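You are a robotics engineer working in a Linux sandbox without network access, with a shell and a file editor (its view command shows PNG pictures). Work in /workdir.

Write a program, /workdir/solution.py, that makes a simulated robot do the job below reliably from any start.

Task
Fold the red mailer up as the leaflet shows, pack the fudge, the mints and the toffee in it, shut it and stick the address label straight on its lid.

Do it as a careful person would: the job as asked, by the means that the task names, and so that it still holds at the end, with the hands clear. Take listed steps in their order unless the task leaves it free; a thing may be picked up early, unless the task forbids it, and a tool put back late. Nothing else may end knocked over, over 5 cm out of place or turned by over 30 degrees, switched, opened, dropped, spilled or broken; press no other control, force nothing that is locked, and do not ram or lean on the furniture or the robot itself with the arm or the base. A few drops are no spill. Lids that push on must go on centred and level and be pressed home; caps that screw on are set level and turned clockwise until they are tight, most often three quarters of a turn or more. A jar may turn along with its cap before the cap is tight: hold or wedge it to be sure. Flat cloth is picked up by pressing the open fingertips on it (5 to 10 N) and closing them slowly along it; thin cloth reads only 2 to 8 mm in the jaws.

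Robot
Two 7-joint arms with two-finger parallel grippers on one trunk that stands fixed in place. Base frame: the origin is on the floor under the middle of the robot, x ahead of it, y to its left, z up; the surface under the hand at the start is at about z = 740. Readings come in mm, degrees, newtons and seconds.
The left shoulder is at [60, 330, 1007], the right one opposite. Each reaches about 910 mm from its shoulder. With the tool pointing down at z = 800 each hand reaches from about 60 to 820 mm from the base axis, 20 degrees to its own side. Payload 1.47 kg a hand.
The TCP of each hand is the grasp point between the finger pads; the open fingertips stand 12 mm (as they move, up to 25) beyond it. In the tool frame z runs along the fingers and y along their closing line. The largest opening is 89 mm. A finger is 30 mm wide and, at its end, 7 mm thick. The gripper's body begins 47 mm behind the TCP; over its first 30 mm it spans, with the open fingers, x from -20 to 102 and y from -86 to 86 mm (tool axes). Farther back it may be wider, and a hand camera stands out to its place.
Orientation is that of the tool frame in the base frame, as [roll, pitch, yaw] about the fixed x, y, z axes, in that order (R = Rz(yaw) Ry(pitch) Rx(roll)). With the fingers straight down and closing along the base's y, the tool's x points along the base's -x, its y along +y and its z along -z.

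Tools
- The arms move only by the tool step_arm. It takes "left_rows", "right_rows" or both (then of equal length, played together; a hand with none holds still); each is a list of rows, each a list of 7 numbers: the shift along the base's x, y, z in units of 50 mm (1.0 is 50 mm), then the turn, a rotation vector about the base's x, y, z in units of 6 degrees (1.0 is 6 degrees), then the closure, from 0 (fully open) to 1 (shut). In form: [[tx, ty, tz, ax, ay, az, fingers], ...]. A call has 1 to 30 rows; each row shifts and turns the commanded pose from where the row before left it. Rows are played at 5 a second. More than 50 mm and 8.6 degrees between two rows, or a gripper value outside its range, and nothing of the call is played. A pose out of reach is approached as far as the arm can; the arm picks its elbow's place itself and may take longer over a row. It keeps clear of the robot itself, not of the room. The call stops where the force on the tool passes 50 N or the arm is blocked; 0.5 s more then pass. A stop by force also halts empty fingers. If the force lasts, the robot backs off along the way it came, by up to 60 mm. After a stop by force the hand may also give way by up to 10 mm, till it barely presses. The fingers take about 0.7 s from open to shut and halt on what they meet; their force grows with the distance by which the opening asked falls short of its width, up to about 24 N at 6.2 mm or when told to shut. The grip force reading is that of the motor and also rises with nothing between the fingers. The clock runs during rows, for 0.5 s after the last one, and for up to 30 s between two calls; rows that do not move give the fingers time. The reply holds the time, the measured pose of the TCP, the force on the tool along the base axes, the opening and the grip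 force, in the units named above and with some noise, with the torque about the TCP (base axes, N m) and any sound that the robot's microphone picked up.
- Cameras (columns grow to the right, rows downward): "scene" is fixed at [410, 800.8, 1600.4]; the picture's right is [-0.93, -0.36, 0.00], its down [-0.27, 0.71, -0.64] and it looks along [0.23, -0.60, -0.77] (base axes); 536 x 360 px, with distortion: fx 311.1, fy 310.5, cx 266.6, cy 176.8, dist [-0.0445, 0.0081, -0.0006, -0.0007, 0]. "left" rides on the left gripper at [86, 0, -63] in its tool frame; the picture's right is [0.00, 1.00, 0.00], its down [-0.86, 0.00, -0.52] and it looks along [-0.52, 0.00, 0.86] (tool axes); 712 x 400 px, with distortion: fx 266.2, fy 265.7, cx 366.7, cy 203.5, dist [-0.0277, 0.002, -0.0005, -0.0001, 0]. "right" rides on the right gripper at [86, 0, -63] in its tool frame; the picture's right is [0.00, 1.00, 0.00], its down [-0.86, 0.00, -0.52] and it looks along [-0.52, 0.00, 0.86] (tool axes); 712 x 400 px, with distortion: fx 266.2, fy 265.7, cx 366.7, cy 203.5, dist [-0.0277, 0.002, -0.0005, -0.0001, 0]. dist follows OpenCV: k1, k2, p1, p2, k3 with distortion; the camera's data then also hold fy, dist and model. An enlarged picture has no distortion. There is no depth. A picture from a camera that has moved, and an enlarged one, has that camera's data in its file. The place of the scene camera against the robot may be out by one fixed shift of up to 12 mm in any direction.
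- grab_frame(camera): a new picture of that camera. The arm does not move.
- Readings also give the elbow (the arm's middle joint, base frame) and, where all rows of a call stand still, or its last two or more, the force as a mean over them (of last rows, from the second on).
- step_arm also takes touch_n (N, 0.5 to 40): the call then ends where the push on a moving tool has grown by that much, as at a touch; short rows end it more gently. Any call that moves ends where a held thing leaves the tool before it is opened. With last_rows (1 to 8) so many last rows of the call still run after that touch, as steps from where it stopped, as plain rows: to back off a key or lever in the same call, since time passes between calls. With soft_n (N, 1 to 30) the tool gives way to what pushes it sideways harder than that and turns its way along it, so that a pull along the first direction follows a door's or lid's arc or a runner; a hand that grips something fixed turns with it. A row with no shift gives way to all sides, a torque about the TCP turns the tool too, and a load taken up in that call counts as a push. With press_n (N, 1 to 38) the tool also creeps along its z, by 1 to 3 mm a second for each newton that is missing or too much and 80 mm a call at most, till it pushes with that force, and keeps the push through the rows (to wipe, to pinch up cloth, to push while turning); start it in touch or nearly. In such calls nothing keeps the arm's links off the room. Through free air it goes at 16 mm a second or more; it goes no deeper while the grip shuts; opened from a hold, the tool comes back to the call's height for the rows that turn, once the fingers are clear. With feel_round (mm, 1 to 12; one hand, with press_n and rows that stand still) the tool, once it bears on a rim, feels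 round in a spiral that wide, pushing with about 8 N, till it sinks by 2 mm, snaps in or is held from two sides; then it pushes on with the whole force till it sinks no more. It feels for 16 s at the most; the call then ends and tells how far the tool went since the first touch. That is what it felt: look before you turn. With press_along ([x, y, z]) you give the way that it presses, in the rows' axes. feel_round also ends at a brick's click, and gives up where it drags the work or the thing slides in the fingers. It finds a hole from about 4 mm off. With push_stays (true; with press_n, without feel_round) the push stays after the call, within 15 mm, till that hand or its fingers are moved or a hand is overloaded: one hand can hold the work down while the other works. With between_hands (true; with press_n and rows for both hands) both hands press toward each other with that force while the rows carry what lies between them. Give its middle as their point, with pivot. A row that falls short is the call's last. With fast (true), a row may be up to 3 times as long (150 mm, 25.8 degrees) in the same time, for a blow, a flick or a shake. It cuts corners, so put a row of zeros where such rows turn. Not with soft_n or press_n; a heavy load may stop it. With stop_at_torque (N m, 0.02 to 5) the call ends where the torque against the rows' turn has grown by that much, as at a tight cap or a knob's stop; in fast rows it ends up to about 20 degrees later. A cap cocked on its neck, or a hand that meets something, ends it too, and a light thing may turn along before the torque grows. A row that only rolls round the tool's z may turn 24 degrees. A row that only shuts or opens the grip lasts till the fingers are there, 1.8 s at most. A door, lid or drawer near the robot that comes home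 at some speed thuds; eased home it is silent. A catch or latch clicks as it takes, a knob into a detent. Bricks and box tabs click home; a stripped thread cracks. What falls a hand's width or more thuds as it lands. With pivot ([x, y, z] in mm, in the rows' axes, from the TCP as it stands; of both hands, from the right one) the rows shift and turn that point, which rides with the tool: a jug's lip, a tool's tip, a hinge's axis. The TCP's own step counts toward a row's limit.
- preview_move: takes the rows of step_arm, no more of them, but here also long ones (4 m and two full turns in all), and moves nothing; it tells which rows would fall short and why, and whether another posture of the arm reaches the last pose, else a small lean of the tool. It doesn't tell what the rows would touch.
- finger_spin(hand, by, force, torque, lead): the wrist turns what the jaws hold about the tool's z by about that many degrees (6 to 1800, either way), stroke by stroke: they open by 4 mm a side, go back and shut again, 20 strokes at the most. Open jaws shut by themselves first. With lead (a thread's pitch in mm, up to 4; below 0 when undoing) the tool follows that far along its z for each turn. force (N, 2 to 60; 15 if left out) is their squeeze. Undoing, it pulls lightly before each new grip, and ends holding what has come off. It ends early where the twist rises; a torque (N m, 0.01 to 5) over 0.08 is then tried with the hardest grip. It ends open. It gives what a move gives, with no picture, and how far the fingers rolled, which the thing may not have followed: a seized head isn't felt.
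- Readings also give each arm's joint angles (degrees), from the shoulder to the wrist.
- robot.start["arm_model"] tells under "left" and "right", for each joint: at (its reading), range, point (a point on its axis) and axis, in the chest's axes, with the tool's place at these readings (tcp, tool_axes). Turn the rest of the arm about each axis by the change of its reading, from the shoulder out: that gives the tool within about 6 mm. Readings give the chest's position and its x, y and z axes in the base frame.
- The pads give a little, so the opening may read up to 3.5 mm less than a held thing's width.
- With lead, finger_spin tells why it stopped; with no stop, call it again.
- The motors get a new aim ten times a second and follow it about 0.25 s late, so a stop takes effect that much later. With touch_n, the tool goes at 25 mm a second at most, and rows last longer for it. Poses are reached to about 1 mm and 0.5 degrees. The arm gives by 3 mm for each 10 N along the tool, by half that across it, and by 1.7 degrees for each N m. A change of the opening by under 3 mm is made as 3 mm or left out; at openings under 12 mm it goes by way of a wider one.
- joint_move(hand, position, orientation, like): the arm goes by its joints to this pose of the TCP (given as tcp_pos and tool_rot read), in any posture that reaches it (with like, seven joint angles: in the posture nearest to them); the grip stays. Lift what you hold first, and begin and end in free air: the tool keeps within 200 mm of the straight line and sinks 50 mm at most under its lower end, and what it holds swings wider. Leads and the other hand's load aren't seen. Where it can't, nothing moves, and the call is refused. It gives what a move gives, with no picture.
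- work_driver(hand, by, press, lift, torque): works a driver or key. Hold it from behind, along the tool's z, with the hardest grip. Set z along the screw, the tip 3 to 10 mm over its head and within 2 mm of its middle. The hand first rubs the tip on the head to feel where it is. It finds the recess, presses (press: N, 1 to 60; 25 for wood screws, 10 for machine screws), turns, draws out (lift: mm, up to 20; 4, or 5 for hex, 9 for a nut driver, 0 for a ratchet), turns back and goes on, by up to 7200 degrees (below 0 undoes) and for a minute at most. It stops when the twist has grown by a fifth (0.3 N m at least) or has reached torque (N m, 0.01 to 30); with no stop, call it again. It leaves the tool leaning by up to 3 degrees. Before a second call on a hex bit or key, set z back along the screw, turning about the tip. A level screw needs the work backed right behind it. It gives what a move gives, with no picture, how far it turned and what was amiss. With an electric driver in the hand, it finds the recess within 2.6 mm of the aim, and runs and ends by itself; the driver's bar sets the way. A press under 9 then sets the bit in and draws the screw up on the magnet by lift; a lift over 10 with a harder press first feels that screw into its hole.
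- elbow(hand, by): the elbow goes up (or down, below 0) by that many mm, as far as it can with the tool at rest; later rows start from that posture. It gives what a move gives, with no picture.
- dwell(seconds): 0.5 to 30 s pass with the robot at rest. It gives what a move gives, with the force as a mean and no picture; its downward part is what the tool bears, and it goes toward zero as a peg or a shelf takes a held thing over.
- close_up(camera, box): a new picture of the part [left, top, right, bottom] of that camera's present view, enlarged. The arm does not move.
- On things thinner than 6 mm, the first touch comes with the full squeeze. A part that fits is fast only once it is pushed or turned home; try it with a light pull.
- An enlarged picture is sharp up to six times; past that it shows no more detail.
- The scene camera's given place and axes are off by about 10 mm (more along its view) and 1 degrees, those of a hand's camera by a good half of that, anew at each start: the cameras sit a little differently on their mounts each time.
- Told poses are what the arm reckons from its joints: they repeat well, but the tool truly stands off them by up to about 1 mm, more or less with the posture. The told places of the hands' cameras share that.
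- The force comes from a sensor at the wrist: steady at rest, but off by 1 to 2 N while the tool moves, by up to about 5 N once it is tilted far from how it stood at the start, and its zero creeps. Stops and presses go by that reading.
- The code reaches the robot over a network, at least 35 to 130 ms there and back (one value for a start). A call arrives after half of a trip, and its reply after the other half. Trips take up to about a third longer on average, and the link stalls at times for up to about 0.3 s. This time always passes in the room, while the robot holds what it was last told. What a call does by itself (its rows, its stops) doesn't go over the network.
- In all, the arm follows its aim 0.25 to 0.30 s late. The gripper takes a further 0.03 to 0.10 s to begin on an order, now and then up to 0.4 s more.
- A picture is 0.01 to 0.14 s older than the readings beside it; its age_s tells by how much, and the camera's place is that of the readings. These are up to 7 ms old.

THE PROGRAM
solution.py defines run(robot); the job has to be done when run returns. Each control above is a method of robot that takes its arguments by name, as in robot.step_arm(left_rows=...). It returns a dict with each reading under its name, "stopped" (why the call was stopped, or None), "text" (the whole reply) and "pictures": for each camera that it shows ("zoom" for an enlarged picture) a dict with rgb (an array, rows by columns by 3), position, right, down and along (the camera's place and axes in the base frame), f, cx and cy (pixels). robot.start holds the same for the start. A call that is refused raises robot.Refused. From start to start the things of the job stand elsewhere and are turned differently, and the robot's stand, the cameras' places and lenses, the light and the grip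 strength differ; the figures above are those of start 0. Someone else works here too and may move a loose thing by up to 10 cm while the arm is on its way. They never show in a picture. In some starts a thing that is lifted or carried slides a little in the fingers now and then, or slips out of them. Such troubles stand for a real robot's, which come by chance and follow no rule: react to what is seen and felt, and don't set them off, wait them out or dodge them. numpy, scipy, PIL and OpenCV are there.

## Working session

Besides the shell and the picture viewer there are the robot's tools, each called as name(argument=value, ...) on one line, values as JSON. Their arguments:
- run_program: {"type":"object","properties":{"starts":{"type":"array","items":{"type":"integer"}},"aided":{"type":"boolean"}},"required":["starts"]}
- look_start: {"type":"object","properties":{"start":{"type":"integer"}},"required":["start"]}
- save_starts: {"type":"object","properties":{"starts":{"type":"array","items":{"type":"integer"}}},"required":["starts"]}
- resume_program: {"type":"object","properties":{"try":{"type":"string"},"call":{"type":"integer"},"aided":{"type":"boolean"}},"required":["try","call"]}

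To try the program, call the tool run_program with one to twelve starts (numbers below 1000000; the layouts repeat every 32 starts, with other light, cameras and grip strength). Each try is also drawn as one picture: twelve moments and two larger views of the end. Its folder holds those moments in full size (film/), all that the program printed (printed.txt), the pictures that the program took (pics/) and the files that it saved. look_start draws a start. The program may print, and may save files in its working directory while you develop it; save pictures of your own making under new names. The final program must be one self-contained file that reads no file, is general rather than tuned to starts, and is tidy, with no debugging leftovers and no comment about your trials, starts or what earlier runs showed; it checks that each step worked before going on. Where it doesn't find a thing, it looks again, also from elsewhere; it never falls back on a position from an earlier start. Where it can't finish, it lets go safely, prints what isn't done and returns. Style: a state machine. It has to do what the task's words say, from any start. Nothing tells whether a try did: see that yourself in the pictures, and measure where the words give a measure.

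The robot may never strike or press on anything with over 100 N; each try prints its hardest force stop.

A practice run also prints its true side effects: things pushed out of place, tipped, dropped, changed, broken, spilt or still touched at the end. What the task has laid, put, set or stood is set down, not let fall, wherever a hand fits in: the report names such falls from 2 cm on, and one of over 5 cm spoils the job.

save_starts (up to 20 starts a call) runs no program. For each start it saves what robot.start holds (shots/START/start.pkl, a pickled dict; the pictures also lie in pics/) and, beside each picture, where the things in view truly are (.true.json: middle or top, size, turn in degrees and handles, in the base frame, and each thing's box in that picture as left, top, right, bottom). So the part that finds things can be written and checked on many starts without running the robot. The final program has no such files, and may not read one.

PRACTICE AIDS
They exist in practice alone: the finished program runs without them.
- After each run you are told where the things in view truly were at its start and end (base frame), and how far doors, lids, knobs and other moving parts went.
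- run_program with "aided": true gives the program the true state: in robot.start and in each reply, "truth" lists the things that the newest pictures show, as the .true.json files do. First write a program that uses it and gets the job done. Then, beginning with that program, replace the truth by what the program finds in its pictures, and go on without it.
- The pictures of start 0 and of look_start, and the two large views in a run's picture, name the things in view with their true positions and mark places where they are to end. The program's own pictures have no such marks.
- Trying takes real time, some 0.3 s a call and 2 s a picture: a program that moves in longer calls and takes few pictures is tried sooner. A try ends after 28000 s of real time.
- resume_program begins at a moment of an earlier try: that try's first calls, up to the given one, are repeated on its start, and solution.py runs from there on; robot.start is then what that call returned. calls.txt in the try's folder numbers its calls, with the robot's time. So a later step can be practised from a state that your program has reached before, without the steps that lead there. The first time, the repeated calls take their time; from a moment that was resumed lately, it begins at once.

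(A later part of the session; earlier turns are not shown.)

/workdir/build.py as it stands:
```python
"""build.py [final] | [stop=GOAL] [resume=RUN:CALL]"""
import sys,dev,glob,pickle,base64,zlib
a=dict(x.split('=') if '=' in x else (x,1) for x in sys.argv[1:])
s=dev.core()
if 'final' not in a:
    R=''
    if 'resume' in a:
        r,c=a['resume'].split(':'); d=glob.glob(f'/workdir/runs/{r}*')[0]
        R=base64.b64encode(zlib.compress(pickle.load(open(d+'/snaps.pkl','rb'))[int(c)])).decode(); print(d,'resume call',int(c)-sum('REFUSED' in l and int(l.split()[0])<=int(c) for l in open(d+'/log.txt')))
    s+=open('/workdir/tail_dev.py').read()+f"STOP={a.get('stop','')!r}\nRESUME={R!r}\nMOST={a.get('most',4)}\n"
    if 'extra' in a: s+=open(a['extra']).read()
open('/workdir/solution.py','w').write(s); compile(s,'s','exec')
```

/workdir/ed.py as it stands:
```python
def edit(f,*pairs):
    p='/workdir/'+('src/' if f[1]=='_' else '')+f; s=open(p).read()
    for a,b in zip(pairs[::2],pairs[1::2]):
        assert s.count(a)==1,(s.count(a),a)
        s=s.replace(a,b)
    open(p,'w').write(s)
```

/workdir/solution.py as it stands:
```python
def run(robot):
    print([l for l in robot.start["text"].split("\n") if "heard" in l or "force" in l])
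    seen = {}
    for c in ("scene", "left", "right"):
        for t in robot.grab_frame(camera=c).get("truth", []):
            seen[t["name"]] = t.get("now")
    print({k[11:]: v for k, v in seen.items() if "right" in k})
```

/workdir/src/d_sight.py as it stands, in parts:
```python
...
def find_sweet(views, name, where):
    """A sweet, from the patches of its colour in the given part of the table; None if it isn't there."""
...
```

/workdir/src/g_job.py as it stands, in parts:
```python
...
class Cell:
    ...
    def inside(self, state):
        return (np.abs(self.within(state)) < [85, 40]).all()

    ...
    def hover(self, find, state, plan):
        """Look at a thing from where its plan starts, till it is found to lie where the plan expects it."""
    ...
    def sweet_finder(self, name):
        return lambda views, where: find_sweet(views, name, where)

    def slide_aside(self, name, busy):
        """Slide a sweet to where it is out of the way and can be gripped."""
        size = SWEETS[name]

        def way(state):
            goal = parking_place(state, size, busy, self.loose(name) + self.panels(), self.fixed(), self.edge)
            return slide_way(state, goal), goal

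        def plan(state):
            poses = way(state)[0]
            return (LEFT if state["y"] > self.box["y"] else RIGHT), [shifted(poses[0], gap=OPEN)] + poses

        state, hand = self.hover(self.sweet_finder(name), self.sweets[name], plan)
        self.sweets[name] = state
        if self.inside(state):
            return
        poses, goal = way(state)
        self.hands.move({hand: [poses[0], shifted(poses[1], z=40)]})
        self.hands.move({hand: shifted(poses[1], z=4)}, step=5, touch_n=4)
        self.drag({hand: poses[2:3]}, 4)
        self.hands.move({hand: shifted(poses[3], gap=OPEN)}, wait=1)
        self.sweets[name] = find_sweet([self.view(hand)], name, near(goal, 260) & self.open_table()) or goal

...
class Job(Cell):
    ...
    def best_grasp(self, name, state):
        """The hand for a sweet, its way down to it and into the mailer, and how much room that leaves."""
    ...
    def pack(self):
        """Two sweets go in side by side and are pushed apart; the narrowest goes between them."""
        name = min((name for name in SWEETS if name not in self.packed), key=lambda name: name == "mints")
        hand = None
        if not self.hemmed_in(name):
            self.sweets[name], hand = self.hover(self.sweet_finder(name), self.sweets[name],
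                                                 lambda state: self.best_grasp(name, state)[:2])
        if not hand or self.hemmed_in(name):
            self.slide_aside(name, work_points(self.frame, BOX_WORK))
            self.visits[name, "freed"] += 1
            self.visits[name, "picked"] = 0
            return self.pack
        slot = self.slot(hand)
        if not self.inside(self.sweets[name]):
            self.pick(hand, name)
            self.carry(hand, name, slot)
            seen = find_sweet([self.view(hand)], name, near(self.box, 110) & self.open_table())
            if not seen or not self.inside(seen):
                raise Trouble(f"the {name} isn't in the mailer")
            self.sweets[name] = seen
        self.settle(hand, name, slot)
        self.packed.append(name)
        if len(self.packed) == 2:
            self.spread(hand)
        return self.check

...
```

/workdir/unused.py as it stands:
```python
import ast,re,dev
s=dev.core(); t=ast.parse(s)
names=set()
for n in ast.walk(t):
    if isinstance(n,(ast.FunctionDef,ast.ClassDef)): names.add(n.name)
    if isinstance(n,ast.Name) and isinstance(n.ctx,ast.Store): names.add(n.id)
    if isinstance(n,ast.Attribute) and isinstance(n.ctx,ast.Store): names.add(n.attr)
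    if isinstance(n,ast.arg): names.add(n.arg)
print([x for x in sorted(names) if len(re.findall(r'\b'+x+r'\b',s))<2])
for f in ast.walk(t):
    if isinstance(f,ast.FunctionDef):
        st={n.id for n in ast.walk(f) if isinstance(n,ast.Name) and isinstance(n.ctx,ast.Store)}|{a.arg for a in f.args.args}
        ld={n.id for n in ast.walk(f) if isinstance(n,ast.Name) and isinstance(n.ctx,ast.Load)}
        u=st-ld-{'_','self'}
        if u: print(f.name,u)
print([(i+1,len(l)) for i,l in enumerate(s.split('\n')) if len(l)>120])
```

resume_program(try="083_start248", call=198, aided=true)

```text
start 248: the program ran to its end; ended at 451 s after 3 calls; force stops 0; side effects: care box front is still touched; care box right side is still touched; care box right roll is still touched; care box right inner is still touched; picture: runs/086_start248/film.png
truly, at the start (base frame, mm): red mailer middle [588.0, 4.0, 741.0], turned -87.0 degrees; fudge middle [600.0, 343.0, 749.0], turned 98.0 degrees; red mailer inside top [592.0, 4.0, 743.0], turned -87.0 degrees; mints middle [815.0, 242.0, 749.0], turned 176.0 degrees; toffee middle [566.0, -326.0, 749.0], turned 50.0 degrees; address label middle [692.0, -392.0, 810.0], turned -90.0 degrees; red mailer right front ear middle [508.0, -127.0, 741.0], turned to -0.0 degrees (shut 90.0, open 0.0); red mailer left front ear middle [495.0, 125.0, 741.0], turned to -0.0 degrees (shut 90.0, open 0.0); red mailer right inner wall middle [599.0, -193.0, 741.0], turned to 0.0 degrees (shut 90.0, open 0.0); red mailer right wall top middle [597.0, -161.0, 741.0], turned to 0.0 degrees (shut 90.0, open 0.0); red mailer right outer wall middle [595.0, -129.0, 741.0], turned to -0.0 degrees (shut 90.0, open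 0.0); red mailer front wall middle [501.0, -1.0, 741.0], turned to 0.0 degrees (shut 90.0, open 0.0); red mailer left outer wall middle [581.0, 136.0, 741.0], turned to -0.0 degrees (shut 90.0, open 0.0); red mailer left wall top middle [580.0, 168.0, 741.0], turned to 0.0 degrees (shut 90.0, open 0.0); red mailer left inner wall middle [578.0, 200.0, 741.0], turned to 0.0 degrees (shut 90.0, open 0.0); red mailer right back ear middle [682.0, -118.0, 741.0], turned to 0.0 degrees (shut 90.0, open 0.0)
truly, at the end (base frame, mm): red mailer middle [573.0, 12.0, 741.0], turned -87.0 degrees; fudge middle [600.0, 343.0, 749.0], turned 98.0 degrees; mints middle [815.0, 242.0, 749.0], turned 176.0 degrees; toffee middle [565.0, -408.0, 749.0], turned 51.0 degrees; address label middle [692.0, -392.0, 810.0], turned -90.0 degrees; red mailer right inner wall middle [577.0, -84.0, 772.0], turned to 99.4 degrees (shut 90.0, open 0.0); red mailer right outer wall middle [577.0, -91.0, 771.0], turned to 90.1 degrees (shut 90.0, open 0.0); red mailer right wall top middle [577.0, -87.0, 800.0], turned to 81.0 degrees (shut 90.0, open 0.0); red mailer right front ear middle [544.0, -89.0, 769.0], turned to 89.6 degrees (shut 90.0, open 0.0); red mailer front wall middle [513.0, 9.0, 770.0], turned to 89.4 degrees (shut 90.0, open 0.0); red mailer left wall top middle [568.0, 112.0, 800.0], turned to 89.0 degrees (shut 90.0, open 0.0); red mailer left outer wall middle [568.0, 116.0, 771.0], turned to 89.5 degrees (shut 90.0, open 0.0); red mailer right lid wing middle [638.0, -98.0, 858.0], turned to 0.3 degrees (shut 90.0, open 0.0); red mailer back wall middle [632.0, 15.0, 771.0], turned to 89.3 degrees (shut 90.0, open 0.0); red mailer lid middle [632.0, 15.0, 857.0],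 turned to 0.6 degrees (shut 90.0, open 0.0); red mailer left lid wing middle [627.0, 128.0, 858.0], turned to 0.0 degrees (shut 90.0, open 0.0)
truly, parts that move: red mailer right front ear turns from 90 (shut) to 0 (open) degrees: -0 at the start, -70.2 to 172 on the way, 89.6 at the end; red mailer left front ear turns from 90 (shut) to 0 (open) degrees: -0 at the start, -70.2 to 172 on the way, 89.5 at the end; red mailer right inner wall turns from 90 (shut) to 0 (open) degrees: 0 at the start, 0 to 110 on the way, 99.4 at the end; red mailer right wall top turns from 90 (shut) to 0 (open) degrees: 0 at the start, 0 to 96.1 on the way, 81 at the end; red mailer right outer wall turns from 90 (shut) to 0 (open) degrees: -0 at the start, -0 to 90.4 on the way, 90.1 at the end; red mailer front wall turns from 90 (shut) to 0 (open) degrees: 0 at the start, -3.7 to 159 on the way, 89.4 at the end; red mailer left outer wall turns from 90 (shut) to 0 (open) degrees: -0 at the start, -0.3 to 90.4 on the way, 89.5 at the end; red mailer left wall top turns from 90 (shut) to 0 (open) degrees: 0 at the start, -0.5 to 95.3 on the way, 89 at the end
['left_force: [4.4, -4.4, -1.7]', 'left_mean force: [4.45, -4.44, -1.36]', 'left_gripper_force: 20.2', 'right_force: [-5.9, 1.0, 20.0]', 'right_mean force: [-5.22, 2.35, 15.67]', 'right_gripper_force: 2.3']
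{'right inner wall': 99.4, 'right outer wall': 90.1, 'right wall top': 81.0, 'right front ear': 89.6, 'right back ear': 89.6, 'right lid wing': 0.3}
```

resume_program(try="083_start248", call=210, aided=true)

```text
start 248: the program ran to its end; ended at 470 s after 3 calls; force stops 0; side effects: none; picture: runs/087_start248/film.png
truly, at the start (base frame, mm): red mailer middle [588.0, 4.0, 741.0], turned -87.0 degrees; fudge middle [600.0, 343.0, 749.0], turned 98.0 degrees; red mailer inside top [592.0, 4.0, 743.0], turned -87.0 degrees; mints middle [815.0, 242.0, 749.0], turned 176.0 degrees; toffee middle [566.0, -326.0, 749.0], turned 50.0 degrees; address label middle [692.0, -392.0, 810.0], turned -90.0 degrees; red mailer right front ear middle [508.0, -127.0, 741.0], turned to -0.0 degrees (shut 90.0, open 0.0); red mailer left front ear middle [495.0, 125.0, 741.0], turned to -0.0 degrees (shut 90.0, open 0.0); red mailer right inner wall middle [599.0, -193.0, 741.0], turned to 0.0 degrees (shut 90.0, open 0.0); red mailer right wall top middle [597.0, -161.0, 741.0], turned to 0.0 degrees (shut 90.0, open 0.0); red mailer right outer wall middle [595.0, -129.0, 741.0], turned to -0.0 degrees (shut 90.0, open 0.0); red mailer front wall middle [501.0, -1.0, 741.0], turned to 0.0 degrees (shut 90.0, open 0.0); red mailer left outer wall middle [581.0, 136.0, 741.0], turned to -0.0 degrees (shut 90.0, open 0.0); red mailer left wall top middle [580.0, 168.0, 741.0], turned to 0.0 degrees (shut 90.0, open 0.0); red mailer left inner wall middle [578.0, 200.0, 741.0], turned to 0.0 degrees (shut 90.0, open 0.0); red mailer right back ear middle [682.0, -118.0, 741.0], turned to 0.0 degrees (shut 90.0, open 0.0)
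truly, at the end (base frame, mm): red mailer middle [570.0, 12.0, 741.0], turned -88.0 degrees; fudge middle [600.0, 343.0, 749.0], turned 98.0 degrees; red mailer inside top [574.0, 12.0, 743.0], turned -88.0 degrees; mints middle [815.0, 242.0, 749.0], turned 176.0 degrees; toffee middle [565.0, -408.0, 749.0], turned 51.0 degrees; address label middle [692.0, -392.0, 810.0], turned -90.0 degrees; red mailer left lid wing middle [625.0, 127.0, 858.0], turned to 0.0 degrees (shut 90.0, open 0.0); red mailer right lid wing middle [634.0, -99.0, 858.0], turned to 0.3 degrees (shut 90.0, open 0.0); red mailer right wall top middle [574.0, -89.0, 800.0], turned to 81.8 degrees (shut 90.0, open 0.0); red mailer left wall top middle [566.0, 112.0, 800.0], turned to 89.0 degrees (shut 90.0, open 0.0); red mailer tuck flap middle [630.0, 14.0, 940.0], turned to 0.2 degrees (shut 90.0, open 0.0); red mailer right outer wall middle [574.0, -92.0, 771.0], turned to 89.6 degrees (shut 90.0, open 0.0); red mailer right inner wall middle [574.0, -85.0, 772.0], turned to 97.4 degrees (shut 90.0, open 0.0); red mailer left outer wall middle [566.0, 115.0, 771.0], turned to 89.5 degrees (shut 90.0, open 0.0); red mailer right front ear middle [541.0, -90.0, 769.0], turned to 89.5 degrees (shut 90.0, open 0.0); red mailer left inner wall middle [566.0, 108.0, 771.0], turned to 90.3 degrees (shut 90.0, open 0.0)
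truly, parts that move: red mailer right front ear turns from 90 (shut) to 0 (open) degrees: -0 at the start, -0 to 89.6 on the way, 89.5 at the end; red mailer left front ear turns from 90 (shut) to 0 (open) degrees: -0 at the start, -0 to -0 on the way, -0 at the end; red mailer right inner wall turns from 90 (shut) to 0 (open) degrees: 0 at the start, 0 to 99.4 on the way, 97.4 at the end; red mailer right wall top turns from 90 (shut) to 0 (open) degrees: 0 at the start, 0 to 81.8 on the way, 81.8 at the end; red mailer right outer wall turns from 90 (shut) to 0 (open) degrees: -0 at the start, -0 to 90.1 on the way, 89.6 at the end; red mailer front wall turns from 90 (shut) to 0 (open) degrees: 0 at the start, 0 to 89.6 on the way, 89.6 at the end; red mailer left outer wall turns from 90 (shut) to 0 (open) degrees: -0 at the start, -0 to 89.5 on the way, 89.5 at the end; red mailer left wall top turns from 90 (shut) to 0 (open) degrees: 0 at the start, 0 to 89 on the way, 89 at the end
[]
{'right lid wing': 0.3, 'right wall top': 81.8, 'right outer wall': 89.6, 'right inner wall': 97.4, 'right back ear': 89.5, 'right front ear': 89.5}
```

resume_program(try="083_start248", call=196, aided=true)

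```text
start 248: the program ran to its end; ended at 447 s after 3 calls; force stops 0; side effects: care box front is still touched; care box right roll is still touched; care box right inner is still touched; picture: runs/088_start248/film.png
truly, at the start (base frame, mm): red mailer middle [588.0, 4.0, 741.0], turned -87.0 degrees; fudge middle [600.0, 343.0, 749.0], turned 98.0 degrees; red mailer inside top [592.0, 4.0, 743.0], turned -87.0 degrees; mints middle [815.0, 242.0, 749.0], turned 176.0 degrees; toffee middle [566.0, -326.0, 749.0], turned 50.0 degrees; address label middle [692.0, -392.0, 810.0], turned -90.0 degrees; red mailer right front ear middle [508.0, -127.0, 741.0], turned to -0.0 degrees (shut 90.0, open 0.0); red mailer left front ear middle [495.0, 125.0, 741.0], turned to -0.0 degrees (shut 90.0, open 0.0); red mailer right inner wall middle [599.0, -193.0, 741.0], turned to 0.0 degrees (shut 90.0, open 0.0); red mailer right wall top middle [597.0, -161.0, 741.0], turned to 0.0 degrees (shut 90.0, open 0.0); red mailer right outer wall middle [595.0, -129.0, 741.0], turned to -0.0 degrees (shut 90.0, open 0.0); red mailer front wall middle [501.0, -1.0, 741.0], turned to 0.0 degrees (shut 90.0, open 0.0); red mailer left outer wall middle [581.0, 136.0, 741.0], turned to -0.0 degrees (shut 90.0, open 0.0); red mailer left wall top middle [580.0, 168.0, 741.0], turned to 0.0 degrees (shut 90.0, open 0.0); red mailer left inner wall middle [578.0, 200.0, 741.0], turned to 0.0 degrees (shut 90.0, open 0.0); red mailer right back ear middle [682.0, -118.0, 741.0], turned to 0.0 degrees (shut 90.0, open 0.0)
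truly, at the end (base frame, mm): red mailer middle [573.0, 11.0, 745.0], turned -87.0 degrees; fudge middle [600.0, 343.0, 749.0], turned 98.0 degrees; mints middle [815.0, 242.0, 749.0], turned 176.0 degrees; toffee middle [565.0, -408.0, 749.0], turned 51.0 degrees; address label middle [692.0, -392.0, 810.0], turned -90.0 degrees; red mailer right outer wall middle [577.0, -92.0, 776.0], turned to 89.7 degrees (shut 90.0, open 0.0); red mailer right inner wall middle [577.0, -85.0, 777.0], turned to 99.4 degrees (shut 90.0, open 0.0); red mailer right wall top middle [576.0, -88.0, 805.0], turned to 80.9 degrees (shut 90.0, open 0.0); red mailer right front ear middle [544.0, -90.0, 774.0], turned to 89.5 degrees (shut 90.0, open 0.0); red mailer right back ear middle [610.0, -87.0, 776.0], turned to 89.5 degrees (shut 90.0, open 0.0); red mailer front wall middle [513.0, 9.0, 772.0], turned to 90.4 degrees (shut 90.0, open 0.0); red mailer left wall top middle [567.0, 112.0, 801.0], turned to 89.0 degrees (shut 90.0, open 0.0); red mailer left outer wall middle [567.0, 115.0, 772.0], turned to 89.5 degrees (shut 90.0, open 0.0); red mailer right lid wing middle [635.0, -97.0, 865.0], turned to 0.3 degrees (shut 90.0, open 0.0); red mailer back wall middle [631.0, 14.0, 775.0], turned to 89.3 degrees (shut 90.0, open 0.0); red mailer lid middle [630.0, 16.0, 862.0], turned to 0.6 degrees (shut 90.0, open 0.0)
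truly, parts that move: red mailer right front ear turns from 90 (shut) to 0 (open) degrees: -0 at the start, -70.2 to 172 on the way, 89.5 at the end; red mailer left front ear turns from 90 (shut) to 0 (open) degrees: -0 at the start, -70.2 to 172 on the way, 89.5 at the end; red mailer right inner wall turns from 90 (shut) to 0 (open) degrees: 0 at the start, 0 to 110 on the way, 99.4 at the end; red mailer right wall top turns from 90 (shut) to 0 (open) degrees: 0 at the start, 0 to 96.1 on the way, 80.9 at the end; red mailer right outer wall turns from 90 (shut) to 0 (open) degrees: -0 at the start, -0 to 90.4 on the way, 89.7 at the end; red mailer front wall turns from 90 (shut) to 0 (open) degrees: 0 at the start, -3.7 to 159 on the way, 90.4 at the end; red mailer left outer wall turns from 90 (shut) to 0 (open) degrees: -0 at the start, -0.3 to 90.4 on the way, 89.5 at the end; red mailer left wall top turns from 90 (shut) to 0 (open) degrees: 0 at the start, -0.5 to 95.3 on the way, 89 at the end
['left_force: [3.1, -3.3, 1.2]', 'left_gripper_force: 20.4', 'right_force: [-3.3, 4.5, -0.3]', 'right_gripper_force: 2.4']
{'right outer wall': 89.7, 'right inner wall': 99.4, 'right wall top': 80.9, 'right front ear': 89.5, 'right back ear': 89.5, 'right lid wing': 0.3}
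```

```bash
cd /workdir && grep -h -o "heard: .*" runs/0[5-8]*/log.txt | cut -c1-40 | sort | uniq -c | sort -rn | head; grep -h "latch.*heard" runs/0[5-8]*/log.txt | awk '{print $5}' | sort | uniq -c | sort -rn | head -20
```

```text
    119 heard: click, click
      2 heard: click, click / stopped in row 4 (
      2 heard: click, click / stopped in row 3 (
      1 heard: thud / stopped in row 7 (right ha
      1 heard: thud / stopped in row 13 (left ha
      1 heard: thud / stopped in row 12 (right h
      1 heard: click, click / stopped in row 2 (
     17 latch:1548
     12 latch:1551
     11 latch:1593
     11 latch:1554
     11 latch:1524
      9 latch:1575
      9 latch:1539
      5 latch:1594
      4 latch:1591
      3 latch:1592
      3 latch:1549
      3 latch:1540
      3 latch:1538
      2 latch:1574
      2 latch:1553
      2 latch:1552
      2 latch:1550
      2 latch:1547
      2 latch:1545
      2 latch:1526
```

```bash
cd /workdir && cat > /tmp/e.py <<'EOF'
from ed import edit
edit('g_job.py',
'''        return lambda views, where: find_sweet(views, name, where)
''',
'''        """A search for this sweet that notes where it was last seen."""
        def find(views, where):
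            seen = find_sweet(views, name, where)
            self.sweets[name] = seen or self.sweets[name]
            return seen

        return find
''',
'''        self.sweets[name] = state
        if self.inside(state):
''',
'''        if self.inside(state):
''',
'''            self.sweets[name], hand = self.hover(self.sweet_finder(name), self.sweets[name],
                                                 lambda state: self.best_grasp(name, state)[:2])
''',
'''            _, hand = self.hover(self.sweet_finder(name), self.sweets[name],
                                 lambda state: self.best_grasp(name, state)[:2])
''')
EOF
PYTHONPATH=. python3 /tmp/e.py; python3 unused.py; python3 build.py most=12 && python3 dry.py 3 22 | tail -4; cat src/d_sight.py | grep -n "def find_sweet" -A42; cat plans.txt | head -30; sed -n 1,60p fault.py
```

```text
['__call__']
[]
The mailer is packed, shut and labelled.
3 calls 254 clock 692 reposes 22 B 513 40 {'pack:rroom': 3} 12s
The mailer is packed, shut and labelled.
22 calls 269 clock 733 reposes 28 B 410 0 {'pack:rroom': 0} 15s
254:def find_sweet(views, name, where):
255-    """A sweet, from the patches of its colour in the given part of the table; None if it isn't there."""
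256-    match = Match(views, lambda state: block_faces(state, SWEETS[name]), name)
257-    shown = cv2.blur(agreed(from_above(views, [name], SWEETS[name][2] - 4)), (3, 3))
258-    found = []
259-    for patch in blobs((shown > 0.35) & where)[:4]:
260-        if len(patch) * CELL ** 2 > 600:
261-            guesses = [dict(zip("xy", patch.mean(0)), yaw=yaw) for yaw in range(0, 180, 20)]
262-            state = match.climb(max(guesses, key=match), {"x": 6, "y": 6, "yaw": 8})
263-            if match.share(state) > 0.2 and where[near(state, 12)].mean() > 0.7:
264-                found.append(state)
265-    return max(found, key=match, default=None)
266-
267-
268-def fit_label(views, guess):
269-    """The label near the guess, with its v pointing away from the robot; None if it isn't there."""
270-    match = Match(views, label_faces, "white", against=("table", "dark", "red"))
271-    match.weights = [cv2.morphologyEx(weight, cv2.MORPH_CLOSE, np.ones((5, 5))) for weight in match.weights]
272-    state = max(({**guess, "yaw": guess["yaw"] + yaw} for yaw in range(0, 180, 20)), key=match)
273-    state = match.climb(state, {"x": 8, "y": 8, "yaw": 8}, 2)
274-    state, met, _ = fit_edges(views, label_faces, state, {"x": 8, "y": 8, "yaw": 8, "z": 2}, "white", WHITENESS,
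275-                              (5, 3, 3))
276-    state["yaw"] = wrap(state["yaw"] + 90, 180) - 90
277-    return state if met > 0.35 and match.share(state) > 0.5 else None
278-
279-
280-def find_label(views, where):
281-    """The label, which lies on a dark stand."""
282-    white = agreed(from_above(views, ["white"], LABEL_HEIGHT))
283-    dark = agreed(from_above(views, ["dark"], 20)) * where
284-    score = (cv2.blur(white, (15, 15)) - cv2.blur(white, (41, 41))) * np.minimum(0.15, cv2.blur(dark, (31, 31)))
285-    x, y = GRID.reshape(-1, 2)[(score * where).argmax()]
286-    return fit_label(views, {"x": x, "y": y, "z": LABEL_HEIGHT, "yaw": -90})
287-
288-
289-def find_easel(views, blank, where):
290-    """The corners of the largest patch, other than the mailer, in which hardly a view shows the table."""
291-    free = np.uint8(agreed(from_above(views, ["table", "sunlit", "mints", "toffee"])) > 0.3)
292-    for face in mailer_faces(blank):
293-        cv2.fillPoly(free, [np.int32((face.rim[:, 1::-1] - GRID[0, 0, ::-1]) / CELL + 0.5)], 1)
294-    patches = blobs(cv2.morphologyEx(np.uint8(where & (free == 0)), cv2.MORPH_OPEN, np.ones((9, 9))))
295-    if not patches or len(patches[0]) * CELL ** 2 < 20000:
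296-        return None
PLANS={(461,-408):[("if self.follow(hand, SIDE_IN[:-1]",1,.8),("self.follow(hand, SIDE_OVER, step",2,.6),("self.follow(hand, fold, step=12",5,.6),("self.follow(hand, KINK",1,.6)],
(421,-529):[("self.follow(hand, way[1:-1], step=15)",1,.7),("self.follow(hand, fold, step=12",1,.6),("hands.press(hand, force, rows=8)",1,.3),("self.follow(hand, tuck(lid)",1,.6)],
(523,-378):[("self.follow(hand, LID_ARC[:5]",1,.5),("self.follow(hand, FRONT_WALL_UP",1,.6),("self.follow(hand, SIDE_UP",1,.6),("self.follow(hand, FLAP_DOWN[1:]",1,.7)]}
"""fault.py : dev build with injected troubles; PLANS keyed by the toffee's x,y"""
import dev,os
src=dev.core().split('\n')
def ln(t):
    r=[i+1 for i,l in enumerate(src) if t in l]; assert len(r)==1,(t,r); return r[0]
exec(open('plans.txt').read())
P={k:[(ln(t),n,s) for t,n,s in v] for k,v in PLANS.items()}
open('x_fault.py','w').write('''
import sys as _sys
_play, _seen, KEY, PLANS = Hands.play, Counter(), [], %r
def play(self, paths, options):
    job = JOB[0]; f = _sys._getframe(1); lines = set()
    while f:
        if f.f_code.co_filename == _play.__code__.co_filename: lines.add(f.f_lineno)
        f = f.f_back
    if not KEY and job.places: KEY.append(min(PLANS, key=lambda k: math.hypot(k[0] - job.sweets["toffee"]["x"], k[1] - job.sweets["toffee"]["y"])))
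    _seen.update(lines)
    for line, k, share in PLANS[KEY[0]] if KEY else ():
        if line in lines and _seen[line] == k:
            _play(self, {h: p[:max(1, int(len(p) * share))] for h, p in paths.items()}, options)
            raise Trouble("INJECTED at %%d" %% job.robot.n)
    return _play(self, paths, options)
Hands.play = play
'''%P)
os.system('python3 build.py most=12 extra=x_fault.py')
```

```bash
cd /workdir && python3 build.py final && cp solution.py final_089.py && diff final_083.py final_089.py
```

```text
1293c1293,1299
<         return lambda views, where: find_sweet(views, name, where)
---
>         """A search for this sweet that notes where it was last seen."""
>         def find(views, where):
>             seen = find_sweet(views, name, where)
>             self.sweets[name] = seen or self.sweets[name]
>             return seen
> 
>         return find
1308d1313
<         self.sweets[name] = state
1689,1690c1694,1695
<             self.sweets[name], hand = self.hover(self.sweet_finder(name), self.sweets[name],
<                                                  lambda state: self.best_grasp(name, state)[:2])
---
>             _, hand = self.hover(self.sweet_finder(name), self.sweets[name],
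>                                  lambda state: self.best_grasp(name, state)[:2])
```

run_program(starts=[258,260,262,264,265,266,268,269,271,272,274,275])

```text
start 258: the program ran to its end; ended at 845 s after 370 calls; force stops 0; side effects: none; picture: runs/089_start258/film.png
truly, at the start (base frame, mm): red mailer middle [487.0, -31.0, 741.0], turned -88.0 degrees; fudge middle [689.0, 143.0, 749.0], turned 165.0 degrees; red mailer inside top [491.0, -31.0, 743.0], turned -88.0 degrees; mints middle [512.0, 328.0, 749.0], turned -133.0 degrees; toffee middle [421.0, -529.0, 749.0], turned -149.0 degrees; address label middle [547.0, -385.0, 810.0], turned -67.0 degrees; label stand middle [555.0, -381.0, 775.0], turned -67.0 degrees; red mailer left outer wall middle [483.0, 102.0, 741.0], turned to -0.0 degrees (shut 90.0, open 0.0); red mailer right inner wall middle [493.0, -227.0, 741.0], turned to 0.0 degrees (shut 90.0, open 0.0); red mailer left front ear middle [396.0, 92.0, 741.0], turned to -0.0 degrees (shut 90.0, open 0.0); red mailer left wall top middle [482.0, 134.0, 741.0], turned to 0.0 degrees (shut 90.0, open 0.0); red mailer left inner wall middle [481.0, 166.0, 741.0], turned to 0.0 degrees (shut 90.0, open 0.0); red mailer right wall top middle [492.0, -196.0, 741.0], turned to 0.0 degrees (shut 90.0, open 0.0); red mailer left back ear middle [570.0, 98.0, 741.0], turned to 0.0 degrees (shut 90.0, open 0.0); red mailer front wall middle [399.0, -34.0, 741.0], turned to 0.0 degrees (shut 90.0, open 0.0); red mailer back wall middle [575.0, -28.0, 741.0], turned to -0.0 degrees (shut 90.0, open 0.0)
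truly, at the end (base frame, mm): address label middle [412.0, -21.0, 799.0], turned -93.0 degrees; red mailer left wall top middle [413.0, 101.0, 800.0], turned to 87.6 degrees (shut 90.0, open 0.0); red mailer right wall top middle [404.0, -99.0, 799.0], turned to 90.7 degrees (shut 90.0, open 0.0); red mailer right outer wall middle [403.0, -103.0, 771.0], turned to 89.5 degrees (shut 90.0, open 0.0); red mailer left outer wall middle [414.0, 104.0, 771.0], turned to 89.5 degrees (shut 90.0, open 0.0); red mailer right lid wing middle [404.0, -91.0, 776.0], turned to 89.9 degrees (shut 90.0, open 0.0); red mailer left lid wing middle [413.0, 93.0, 776.0], turned to 89.9 degrees (shut 90.0, open 0.0); red mailer left inner wall middle [413.0, 97.0, 771.0], turned to 91.7 degrees (shut 90.0, open 0.0); red mailer right inner wall middle [404.0, -95.0, 771.0], turned to 88.6 degrees (shut 90.0, open 0.0); label stand middle [555.0, -381.0, 775.0], turned -67.0 degrees; red mailer lid middle [409.0, 1.0, 797.0], turned to 91.5 degrees (shut 90.0, open 0.0); red mailer front wall middle [349.0, 4.0, 770.0], turned to 89.4 degrees (shut 90.0, open 0.0); red mailer tuck flap middle [352.0, 4.0, 769.0], turned to 88.0 degrees (shut 90.0, open 0.0); red mailer back wall middle [467.0, -2.0, 771.0], turned to 90.8 degrees (shut 90.0, open 0.0)
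truly, parts that move: red mailer left outer wall turns from 90 (shut) to 0 (open) degrees: -0 at the start, -0 to 90.4 on the way, 89.5 at the end; red mailer right inner wall turns from 90 (shut) to 0 (open) degrees: 0 at the start, 0 to 110.1 on the way, 88.6 at the end; red mailer left front ear turns from 90 (shut) to 0 (open) degrees: -0 at the start, -76 to 172 on the way, 89.5 at the end; red mailer left wall top turns from 90 (shut) to 0 (open) degrees: 0 at the start, 0 to 88.3 on the way, 87.6 at the end; red mailer left inner wall turns from 90 (shut) to 0 (open) degrees: 0 at the start, 0 to 105.8 on the way, 91.7 at the end; red mailer right wall top turns from 90 (shut) to 0 (open) degrees: 0 at the start, -0.5 to 96.7 on the way, 90.7 at the end; red mailer left back ear turns from 90 (shut) to 0 (open) degrees: 0 at the start, -35.9 to 169.4 on the way, 89.5 at the end; red mailer front wall turns from 90 (shut) to 0 (open) degrees: 0 at the start, -3.8 to 160.6 on the way, 89.4 at the end
The mailer is packed, shut and labelled.

start 260: the program ran to its end; ended at 979 s after 420 calls; force stops 0; side effects: none; picture: runs/089_start260/film.png
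truly, at the start (base frame, mm): red mailer middle [411.0, -45.0, 741.0], turned -61.0 degrees; fudge middle [419.0, 270.0, 749.0], turned -141.0 degrees; red mailer inside top [414.0, -43.0, 743.0], turned -61.0 degrees; mints middle [574.0, 265.0, 749.0], turned -159.0 degrees; toffee middle [344.0, -304.0, 749.0], turned -110.0 degrees; address label middle [680.0, -353.0, 810.0], turned -82.0 degrees; red mailer left outer wall middle [347.0, 72.0, 741.0], turned to -0.0 degrees (shut 90.0, open 0.0); red mailer left back ear middle [427.0, 107.0, 741.0], turned to 0.0 degrees (shut 90.0, open 0.0); red mailer left wall top middle [332.0, 100.0, 741.0], turned to 0.0 degrees (shut 90.0, open 0.0); red mailer left inner wall middle [317.0, 128.0, 741.0], turned to 0.0 degrees (shut 90.0, open 0.0); red mailer right front ear middle [395.0, -197.0, 741.0], turned to -0.0 degrees (shut 90.0, open 0.0); red mailer left front ear middle [274.0, 25.0, 741.0], turned to -0.0 degrees (shut 90.0, open 0.0); red mailer left lid wing middle [511.0, 139.0, 741.0], turned to 0.0 degrees (shut 90.0, open 0.0); red mailer back wall middle [488.0, -3.0, 741.0], turned to -0.0 degrees (shut 90.0, open 0.0); red mailer right wall top middle [489.0, -190.0, 741.0], turned to 0.0 degrees (shut 90.0, open 0.0); red mailer right outer wall middle [474.0, -161.0, 741.0], turned to -0.0 degrees (shut 90.0, open 0.0)
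truly, at the end (base frame, mm): address label middle [413.0, -22.0, 799.0], turned -94.0 degrees; red mailer right wall top middle [403.0, -100.0, 800.0], turned to 89.6 degrees (shut 90.0, open 0.0); red mailer left wall top middle [418.0, 100.0, 800.0], turned to 87.9 degrees (shut 90.0, open 0.0); red mailer right outer wall middle [403.0, -104.0, 771.0], turned to 89.5 degrees (shut 90.0, open 0.0); red mailer right lid wing middle [404.0, -92.0, 776.0], turned to 89.9 degrees (shut 90.0, open 0.0); red mailer left outer wall middle [418.0, 103.0, 771.0], turned to 89.5 degrees (shut 90.0, open 0.0); red mailer right inner wall middle [404.0, -97.0, 771.0], turned to 89.6 degrees (shut 90.0, open 0.0); red mailer left lid wing middle [418.0, 89.0, 776.0], turned to 97.2 degrees (shut 90.0, open 0.0); red mailer left inner wall middle [418.0, 96.0, 771.0], turned to 91.4 degrees (shut 90.0, open 0.0); red mailer lid middle [411.0, 0.0, 797.0], turned to 91.5 degrees (shut 90.0, open 0.0); red mailer front wall middle [352.0, 4.0, 770.0], turned to 89.4 degrees (shut 90.0, open 0.0); red mailer tuck flap middle [355.0, 4.0, 769.0], turned to 88.0 degrees (shut 90.0, open 0.0); red mailer back wall middle [469.0, -5.0, 771.0], turned to 90.8 degrees (shut 90.0, open 0.0); label stand middle [689.0, -351.0, 775.0], turned -82.0 degrees; mailer leaflet middle [768.0, 280.0, 873.0], turned -86.0 degrees
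truly, parts that move: red mailer left outer wall turns from 90 (shut) to 0 (open) degrees: -0 at the start, -0.1 to 90.5 on the way, 89.5 at the end; red mailer left back ear turns from 90 (shut) to 0 (open) degrees: 0 at the start, -41.9 to 167.8 on the way, 89.5 at the end; red mailer left wall top turns from 90 (shut) to 0 (open) degrees: 0 at the start, -0.5 to 89.3 on the way, 87.9 at the end; red mailer left inner wall turns from 90 (shut) to 0 (open) degrees: 0 at the start, 0 to 108.5 on the way, 91.4 at the end; red mailer right front ear turns from 90 (shut) to 0 (open) degrees: -0 at the start, -75.9 to 172 on the way, 89.5 at the end; red mailer left front ear turns from 90 (shut) to 0 (open) degrees: -0 at the start, -75.9 to 172 on the way, 89.5 at the end; red mailer left lid wing turns from 90 (shut) to 0 (open) degrees: 0 at the start, 0 to 172 on the way, 97.2 at the end; red mailer back wall turns from 90 (shut) to 0 (open) degrees: -0 at the start, -1 to 153.8 on the way, 90.8 at the end
pack: the mints slipped out
The mailer is packed, shut and labelled.

start 262: the program ran to its end; ended at 874 s after 380 calls; force stops 0; side effects: none; picture: runs/089_start262/film.png
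truly, at the start (base frame, mm): red mailer middle [463.0, -13.0, 741.0], turned -87.0 degrees; fudge middle [530.0, 397.0, 749.0], turned 70.0 degrees; red mailer inside top [467.0, -13.0, 743.0], turned -87.0 degrees; mints middle [548.0, 286.0, 749.0], turned -75.0 degrees; toffee middle [424.0, -340.0, 749.0], turned -51.0 degrees; address label middle [585.0, -328.0, 810.0], turned -88.0 degrees; red mailer left inner wall middle [452.0, 183.0, 741.0], turned to 0.0 degrees (shut 90.0, open 0.0); red mailer left wall top middle [454.0, 151.0, 741.0], turned to 0.0 degrees (shut 90.0, open 0.0); red mailer left outer wall middle [456.0, 119.0, 741.0], turned to -0.0 degrees (shut 90.0, open 0.0); red mailer left back ear middle [543.0, 117.0, 741.0], turned to 0.0 degrees (shut 90.0, open 0.0); red mailer left front ear middle [370.0, 108.0, 741.0], turned to -0.0 degrees (shut 90.0, open 0.0); red mailer left lid wing middle [632.0, 109.0, 741.0], turned to 0.0 degrees (shut 90.0, open 0.0); red mailer back wall middle [551.0, -9.0, 741.0], turned to -0.0 degrees (shut 90.0, open 0.0); red mailer right inner wall middle [473.0, -210.0, 741.0], turned to 0.0 degrees (shut 90.0, open 0.0); red mailer right wall top middle [471.0, -178.0, 741.0], turned to 0.0 degrees (shut 90.0, open 0.0); red mailer right front ear middle [383.0, -144.0, 741.0], turned to -0.0 degrees (shut 90.0, open 0.0)
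truly, at the end (base frame, mm): address label middle [448.0, 10.0, 799.0], turned -93.0 degrees; red mailer left wall top middle [448.0, 132.0, 800.0], turned to 86.1 degrees (shut 90.0, open 0.0); red mailer left outer wall middle [448.0, 135.0, 771.0], turned to 89.5 degrees (shut 90.0, open 0.0); red mailer left lid wing middle [448.0, 123.0, 776.0], turned to 90.2 degrees (shut 90.0, open 0.0); red mailer left inner wall middle [448.0, 128.0, 771.0], turned to 93.2 degrees (shut 90.0, open 0.0); red mailer right wall top middle [441.0, -69.0, 800.0], turned to 90.0 degrees (shut 90.0, open 0.0); label stand middle [594.0, -328.0, 775.0], turned -89.0 degrees; red mailer right outer wall middle [441.0, -72.0, 771.0], turned to 89.5 degrees (shut 90.0, open 0.0); red mailer right lid wing middle [442.0, -60.0, 776.0], turned to 90.2 degrees (shut 90.0, open 0.0); red mailer right inner wall middle [441.0, -65.0, 771.0], turned to 89.3 degrees (shut 90.0, open 0.0); red mailer lid middle [445.0, 32.0, 797.0], turned to 91.5 degrees (shut 90.0, open 0.0); red mailer front wall middle [385.0, 34.0, 770.0], turned to 89.4 degrees (shut 90.0, open 0.0); red mailer back wall middle [503.0, 30.0, 771.0], turned to 90.8 degrees (shut 90.0, open 0.0)
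truly, parts that move: red mailer left inner wall turns from 90 (shut) to 0 (open) degrees: 0 at the start, 0 to 111.4 on the way, 93.2 at the end; red mailer left wall top turns from 90 (shut) to 0 (open) degrees: 0 at the start, 0 to 87 on the way, 86.1 at the end; red mailer left outer wall turns from 90 (shut) to 0 (open) degrees: -0 at the start, -0 to 90.4 on the way, 89.5 at the end; red mailer left back ear turns from 90 (shut) to 0 (open) degrees: 0 at the start, -37.2 to 168 on the way, 89.5 at the end; red mailer left front ear turns from 90 (shut) to 0 (open) degrees: -0 at the start, -76.6 to 172 on the way, 89.5 at the end; red mailer left lid wing turns from 90 (shut) to 0 (open) degrees: 0 at the start, 0 to 172 on the way, 90.2 at the end; red mailer back wall turns from 90 (shut) to 0 (open) degrees: -0 at the start, -1.5 to 152.1 on the way, 90.8 at the end; red mailer right inner wall turns from 90 (shut) to 0 (open) degrees: 0 at the start, 0 to 109.8 on the way, 89.3 at the end
The mailer is packed, shut and labelled.

start 264: the program ran to its end; ended at 842 s after 358 calls; force stops 0; side effects: none; picture: runs/089_start264/film.png
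truly, at the start (base frame, mm): red mailer middle [574.0, -49.0, 741.0], turned -90.0 degrees; fudge middle [543.0, 264.0, 749.0], turned -101.0 degrees; red mailer inside top [578.0, -49.0, 743.0], turned -90.0 degrees; mints middle [727.0, 363.0, 749.0], turned -54.0 degrees; toffee middle [529.0, -382.0, 749.0], turned -35.0 degrees; address label middle [757.0, -364.0, 810.0], turned -117.0 degrees; red mailer left front ear middle [486.0, 76.0, 741.0], turned to -0.0 degrees (shut 90.0, open 0.0); red mailer left wall top middle [573.0, 115.0, 741.0], turned to 0.0 degrees (shut 90.0, open 0.0); red mailer left inner wall middle [572.0, 147.0, 741.0], turned to 0.0 degrees (shut 90.0, open 0.0); red mailer left outer wall middle [573.0, 83.0, 741.0], turned to -0.0 degrees (shut 90.0, open 0.0); red mailer front wall middle [486.0, -50.0, 741.0], turned to 0.0 degrees (shut 90.0, open 0.0); red mailer right front ear middle [488.0, -176.0, 741.0], turned to -0.0 degrees (shut 90.0, open 0.0); red mailer left back ear middle [659.0, 77.0, 741.0], turned to 0.0 degrees (shut 90.0, open 0.0); red mailer right wall top middle [575.0, -214.0, 741.0], turned to 0.0 degrees (shut 90.0, open 0.0); red mailer right inner wall middle [575.0, -246.0, 741.0], turned to 0.0 degrees (shut 90.0, open 0.0); red mailer right outer wall middle [574.0, -182.0, 741.0], turned to -0.0 degrees (shut 90.0, open 0.0)
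truly, at the end (base frame, mm): address label middle [517.0, -17.0, 799.0], turned -95.0 degrees; red mailer right wall top middle [507.0, -100.0, 800.0], turned to 89.2 degrees (shut 90.0, open 0.0); red mailer left wall top middle [523.0, 100.0, 799.0], turned to 91.0 degrees (shut 90.0, open 0.0); red mailer right outer wall middle [507.0, -103.0, 771.0], turned to 89.5 degrees (shut 90.0, open 0.0); red mailer right lid wing middle [508.0, -92.0, 776.0], turned to 90.4 degrees (shut 90.0, open 0.0); red mailer right inner wall middle [507.0, -96.0, 771.0], turned to 90.1 degrees (shut 90.0, open 0.0); red mailer left outer wall middle [523.0, 103.0, 771.0], turned to 89.5 degrees (shut 90.0, open 0.0); red mailer left lid wing middle [523.0, 91.0, 776.0], turned to 90.2 degrees (shut 90.0, open 0.0); red mailer left inner wall middle [523.0, 96.0, 771.0], turned to 88.3 degrees (shut 90.0, open 0.0); red mailer lid middle [516.0, 0.0, 797.0], turned to 91.5 degrees (shut 90.0, open 0.0); red mailer front wall middle [456.0, 5.0, 770.0], turned to 89.4 degrees (shut 90.0, open 0.0); red mailer tuck flap middle [459.0, 4.0, 769.0], turned to 88.0 degrees (shut 90.0, open 0.0); red mailer back wall middle [573.0, -5.0, 771.0], turned to 90.8 degrees (shut 90.0, open 0.0)
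truly, parts that move: red mailer left front ear turns from 90 (shut) to 0 (open) degrees: -0 at the start, -73.8 to 172 on the way, 89.5 at the end; red mailer left wall top turns from 90 (shut) to 0 (open) degrees: 0 at the start, -0.5 to 97.6 on the way, 91 at the end; red mailer left inner wall turns from 90 (shut) to 0 (open) degrees: 0 at the start, 0 to 98.7 on the way, 88.3 at the end; red mailer left outer wall turns from 90 (shut) to 0 (open) degrees: -0 at the start, -0.1 to 90.4 on the way, 89.5 at the end; red mailer front wall turns from 90 (shut) to 0 (open) degrees: 0 at the start, -4 to 160 on the way, 89.4 at the end; red mailer right front ear turns from 90 (shut) to 0 (open) degrees: -0 at the start, -73.8 to 172 on the way, 89.5 at the end; red mailer left back ear turns from 90 (shut) to 0 (open) degrees: 0 at the start, -51.4 to 168.7 on the way, 89.5 at the end; red mailer right wall top turns from 90 (shut) to 0 (open) degrees: 0 at the start, -0.1 to 95.3 on the way, 89.2 at the end
The mailer is packed, shut and labelled.

start 265: the program ran to its end; ended at 860 s after 371 calls; force stops 0; side effects: none; picture: runs/089_start265/film.png
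truly, at the start (base frame, mm): red mailer middle [508.0, 32.0, 741.0], turned -112.0 degrees; fudge middle [361.0, 284.0, 749.0], turned 75.0 degrees; red mailer inside top [512.0, 31.0, 743.0], turned -112.0 degrees; mints middle [464.0, 297.0, 749.0], turned -9.0 degrees; toffee middle [489.0, -313.0, 749.0], turned -100.0 degrees; address label middle [653.0, -246.0, 810.0], turned -120.0 degrees; red mailer left front ear middle [474.0, 181.0, 741.0], turned to -0.0 degrees (shut 90.0, open 0.0); red mailer right wall top middle [448.0, -121.0, 741.0], turned to 0.0 degrees (shut 90.0, open 0.0); red mailer right inner wall middle [436.0, -150.0, 741.0], turned to 0.0 degrees (shut 90.0, open 0.0); red mailer left inner wall middle [581.0, 215.0, 741.0], turned to 0.0 degrees (shut 90.0, open 0.0); red mailer right outer wall middle [459.0, -91.0, 741.0], turned to -0.0 degrees (shut 90.0, open 0.0); red mailer left wall top middle [569.0, 186.0, 741.0], turned to 0.0 degrees (shut 90.0, open 0.0); red mailer left outer wall middle [557.0, 156.0, 741.0], turned to -0.0 degrees (shut 90.0, open 0.0); red mailer right back ear middle [542.0, -117.0, 741.0], turned to 0.0 degrees (shut 90.0, open 0.0); red mailer right front ear middle [381.0, -53.0, 741.0], turned to -0.0 degrees (shut 90.0, open 0.0); red mailer front wall middle [427.0, 65.0, 741.0], turned to 0.0 degrees (shut 90.0, open 0.0)
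truly, at the end (base frame, mm): address label middle [401.0, -19.0, 799.0], turned -89.0 degrees; red mailer right wall top middle [411.0, -101.0, 800.0], turned to 90.3 degrees (shut 90.0, open 0.0); red mailer left wall top middle [404.0, 99.0, 800.0], turned to 89.2 degrees (shut 90.0, open 0.0); red mailer right outer wall middle [411.0, -105.0, 771.0], turned to 89.5 degrees (shut 90.0, open 0.0); red mailer left outer wall middle [404.0, 102.0, 771.0], turned to 89.5 degrees (shut 90.0, open 0.0); red mailer right lid wing middle [411.0, -93.0, 776.0], turned to 90.4 degrees (shut 90.0, open 0.0); red mailer left lid wing middle [405.0, 91.0, 776.0], turned to 90.4 degrees (shut 90.0, open 0.0); red mailer right inner wall middle [410.0, -98.0, 771.0], turned to 89.0 degrees (shut 90.0, open 0.0); red mailer left inner wall middle [404.0, 95.0, 771.0], turned to 90.1 degrees (shut 90.0, open 0.0); red mailer lid middle [408.0, -1.0, 797.0], turned to 91.5 degrees (shut 90.0, open 0.0); label stand middle [661.0, -251.0, 775.0], turned -120.0 degrees; red mailer front wall middle [348.0, -3.0, 770.0], turned to 89.4 degrees (shut 90.0, open 0.0); red mailer back wall middle [466.0, 1.0, 771.0], turned to 90.8 degrees (shut 90.0, open 0.0)
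truly, parts that move: red mailer left front ear turns from 90 (shut) to 0 (open) degrees: -0 at the start, -75.9 to 172 on the way, 89.5 at the end; red mailer right wall top turns from 90 (shut) to 0 (open) degrees: 0 at the start, -0.5 to 96.1 on the way, 90.3 at the end; red mailer right inner wall turns from 90 (shut) to 0 (open) degrees: 0 at the start, 0 to 99.8 on the way, 89 at the end; red mailer left inner wall turns from 90 (shut) to 0 (open) degrees: 0 at the start, 0 to 107.8 on the way, 90.1 at the end; red mailer right outer wall turns from 90 (shut) to 0 (open) degrees: -0 at the start, -0.1 to 90.5 on the way, 89.5 at the end; red mailer left wall top turns from 90 (shut) to 0 (open) degrees: 0 at the start, 0 to 90.2 on the way, 89.2 at the end; red mailer left outer wall turns from 90 (shut) to 0 (open) degrees: -0 at the start, -0 to 90.5 on the way, 89.5 at the end; red mailer right back ear turns from 90 (shut) to 0 (open) degrees: 0 at the start, -39.5 to 171.1 on the way, 89.5 at the end
pack: the fingers don't get round the toffee
The mailer is packed, shut and labelled.

start 266: the program ran to its end; ended at 886 s after 391 calls; force stops 0; side effects: none; picture: runs/089_start266/film.png
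truly, at the start (base frame, mm): red mailer middle [502.0, 115.0, 741.0], turned -114.0 degrees; fudge middle [477.0, 410.0, 749.0], turned -41.0 degrees; red mailer inside top [506.0, 114.0, 743.0], turned -114.0 degrees; mints middle [634.0, 503.0, 749.0], turned 98.0 degrees; toffee middle [409.0, -132.0, 749.0], turned -3.0 degrees; address label middle [660.0, -145.0, 810.0], turned -93.0 degrees; red mailer right inner wall middle [421.0, -64.0, 741.0], turned to 0.0 degrees (shut 90.0, open 0.0); red mailer right wall top middle [434.0, -35.0, 741.0], turned to 0.0 degrees (shut 90.0, open 0.0); red mailer right outer wall middle [448.0, -6.0, 741.0], turned to 0.0 degrees (shut 90.0, open 0.0); red mailer right back ear middle [529.0, -35.0, 741.0], turned to 0.0 degrees (shut 90.0, open 0.0); red mailer right front ear middle [371.0, 36.0, 741.0], turned to -0.0 degrees (shut 90.0, open 0.0); red mailer right lid wing middle [616.0, -60.0, 741.0], turned to 0.0 degrees (shut 90.0, open 0.0); label stand middle [669.0, -145.0, 775.0], turned -93.0 degrees; red mailer left front ear middle [475.0, 266.0, 742.0], turned to -0.0 degrees (shut 90.0, open 0.0); red mailer front wall middle [422.0, 151.0, 741.0], turned to 0.0 degrees (shut 90.0, open 0.0); red mailer back wall middle [582.0, 79.0, 741.0], turned to -0.0 degrees (shut 90.0, open 0.0)
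truly, at the end (base frame, mm): address label middle [407.0, -26.0, 799.0], turned -91.0 degrees; red mailer right wall top middle [403.0, -101.0, 800.0], turned to 90.1 degrees (shut 90.0, open 0.0); red mailer left wall top middle [409.0, 100.0, 800.0], turned to 89.9 degrees (shut 90.0, open 0.0); red mailer right outer wall middle [403.0, -104.0, 771.0], turned to 89.5 degrees (shut 90.0, open 0.0); red mailer left outer wall middle [409.0, 103.0, 771.0], turned to 89.5 degrees (shut 90.0, open 0.0); red mailer right lid wing middle [404.0, -93.0, 776.0], turned to 89.9 degrees (shut 90.0, open 0.0); red mailer left lid wing middle [409.0, 91.0, 776.0], turned to 90.2 degrees (shut 90.0, open 0.0); red mailer right inner wall middle [403.0, -97.0, 771.0], turned to 89.2 degrees (shut 90.0, open 0.0); red mailer left inner wall middle [409.0, 96.0, 771.0], turned to 89.4 degrees (shut 90.0, open 0.0); red mailer lid middle [407.0, -1.0, 797.0], turned to 91.5 degrees (shut 90.0, open 0.0); red mailer front wall middle [347.0, 1.0, 770.0], turned to 89.4 degrees (shut 90.0, open 0.0); red mailer back wall middle [465.0, -2.0, 771.0], turned to 90.8 degrees (shut 90.0, open 0.0); label stand middle [669.0, -145.0, 775.0], turned -93.0 degrees
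truly, parts that move: red mailer right inner wall turns from 90 (shut) to 0 (open) degrees: 0 at the start, 0 to 110.2 on the way, 89.2 at the end; red mailer right wall top turns from 90 (shut) to 0 (open) degrees: 0 at the start, -0.5 to 96.5 on the way, 90.1 at the end; red mailer right outer wall turns from 90 (shut) to 0 (open) degrees: 0 at the start, -0.1 to 90.5 on the way, 89.5 at the end; red mailer right back ear turns from 90 (shut) to 0 (open) degrees: 0 at the start, -43.2 to 167.6 on the way, 89.5 at the end; red mailer right front ear turns from 90 (shut) to 0 (open) degrees: -0 at the start, -76.2 to 172 on the way, 89.5 at the end; red mailer right lid wing turns from 90 (shut) to 0 (open) degrees: 0 at the start, 0 to 172 on the way, 89.9 at the end; red mailer left front ear turns from 90 (shut) to 0 (open) degrees: -0 at the start, -76.2 to 172 on the way, 89.5 at the end; red mailer front wall turns from 90 (shut) to 0 (open) degrees: 0 at the start, -4.4 to 160.7 on the way, 89.4 at the end
pack: the fingers haven't got the toffee
The mailer is packed, shut and labelled.

start 268: the program ran to its end; ended at 835 s after 369 calls; force stops 0; side effects: none; picture: runs/089_start268/film.png
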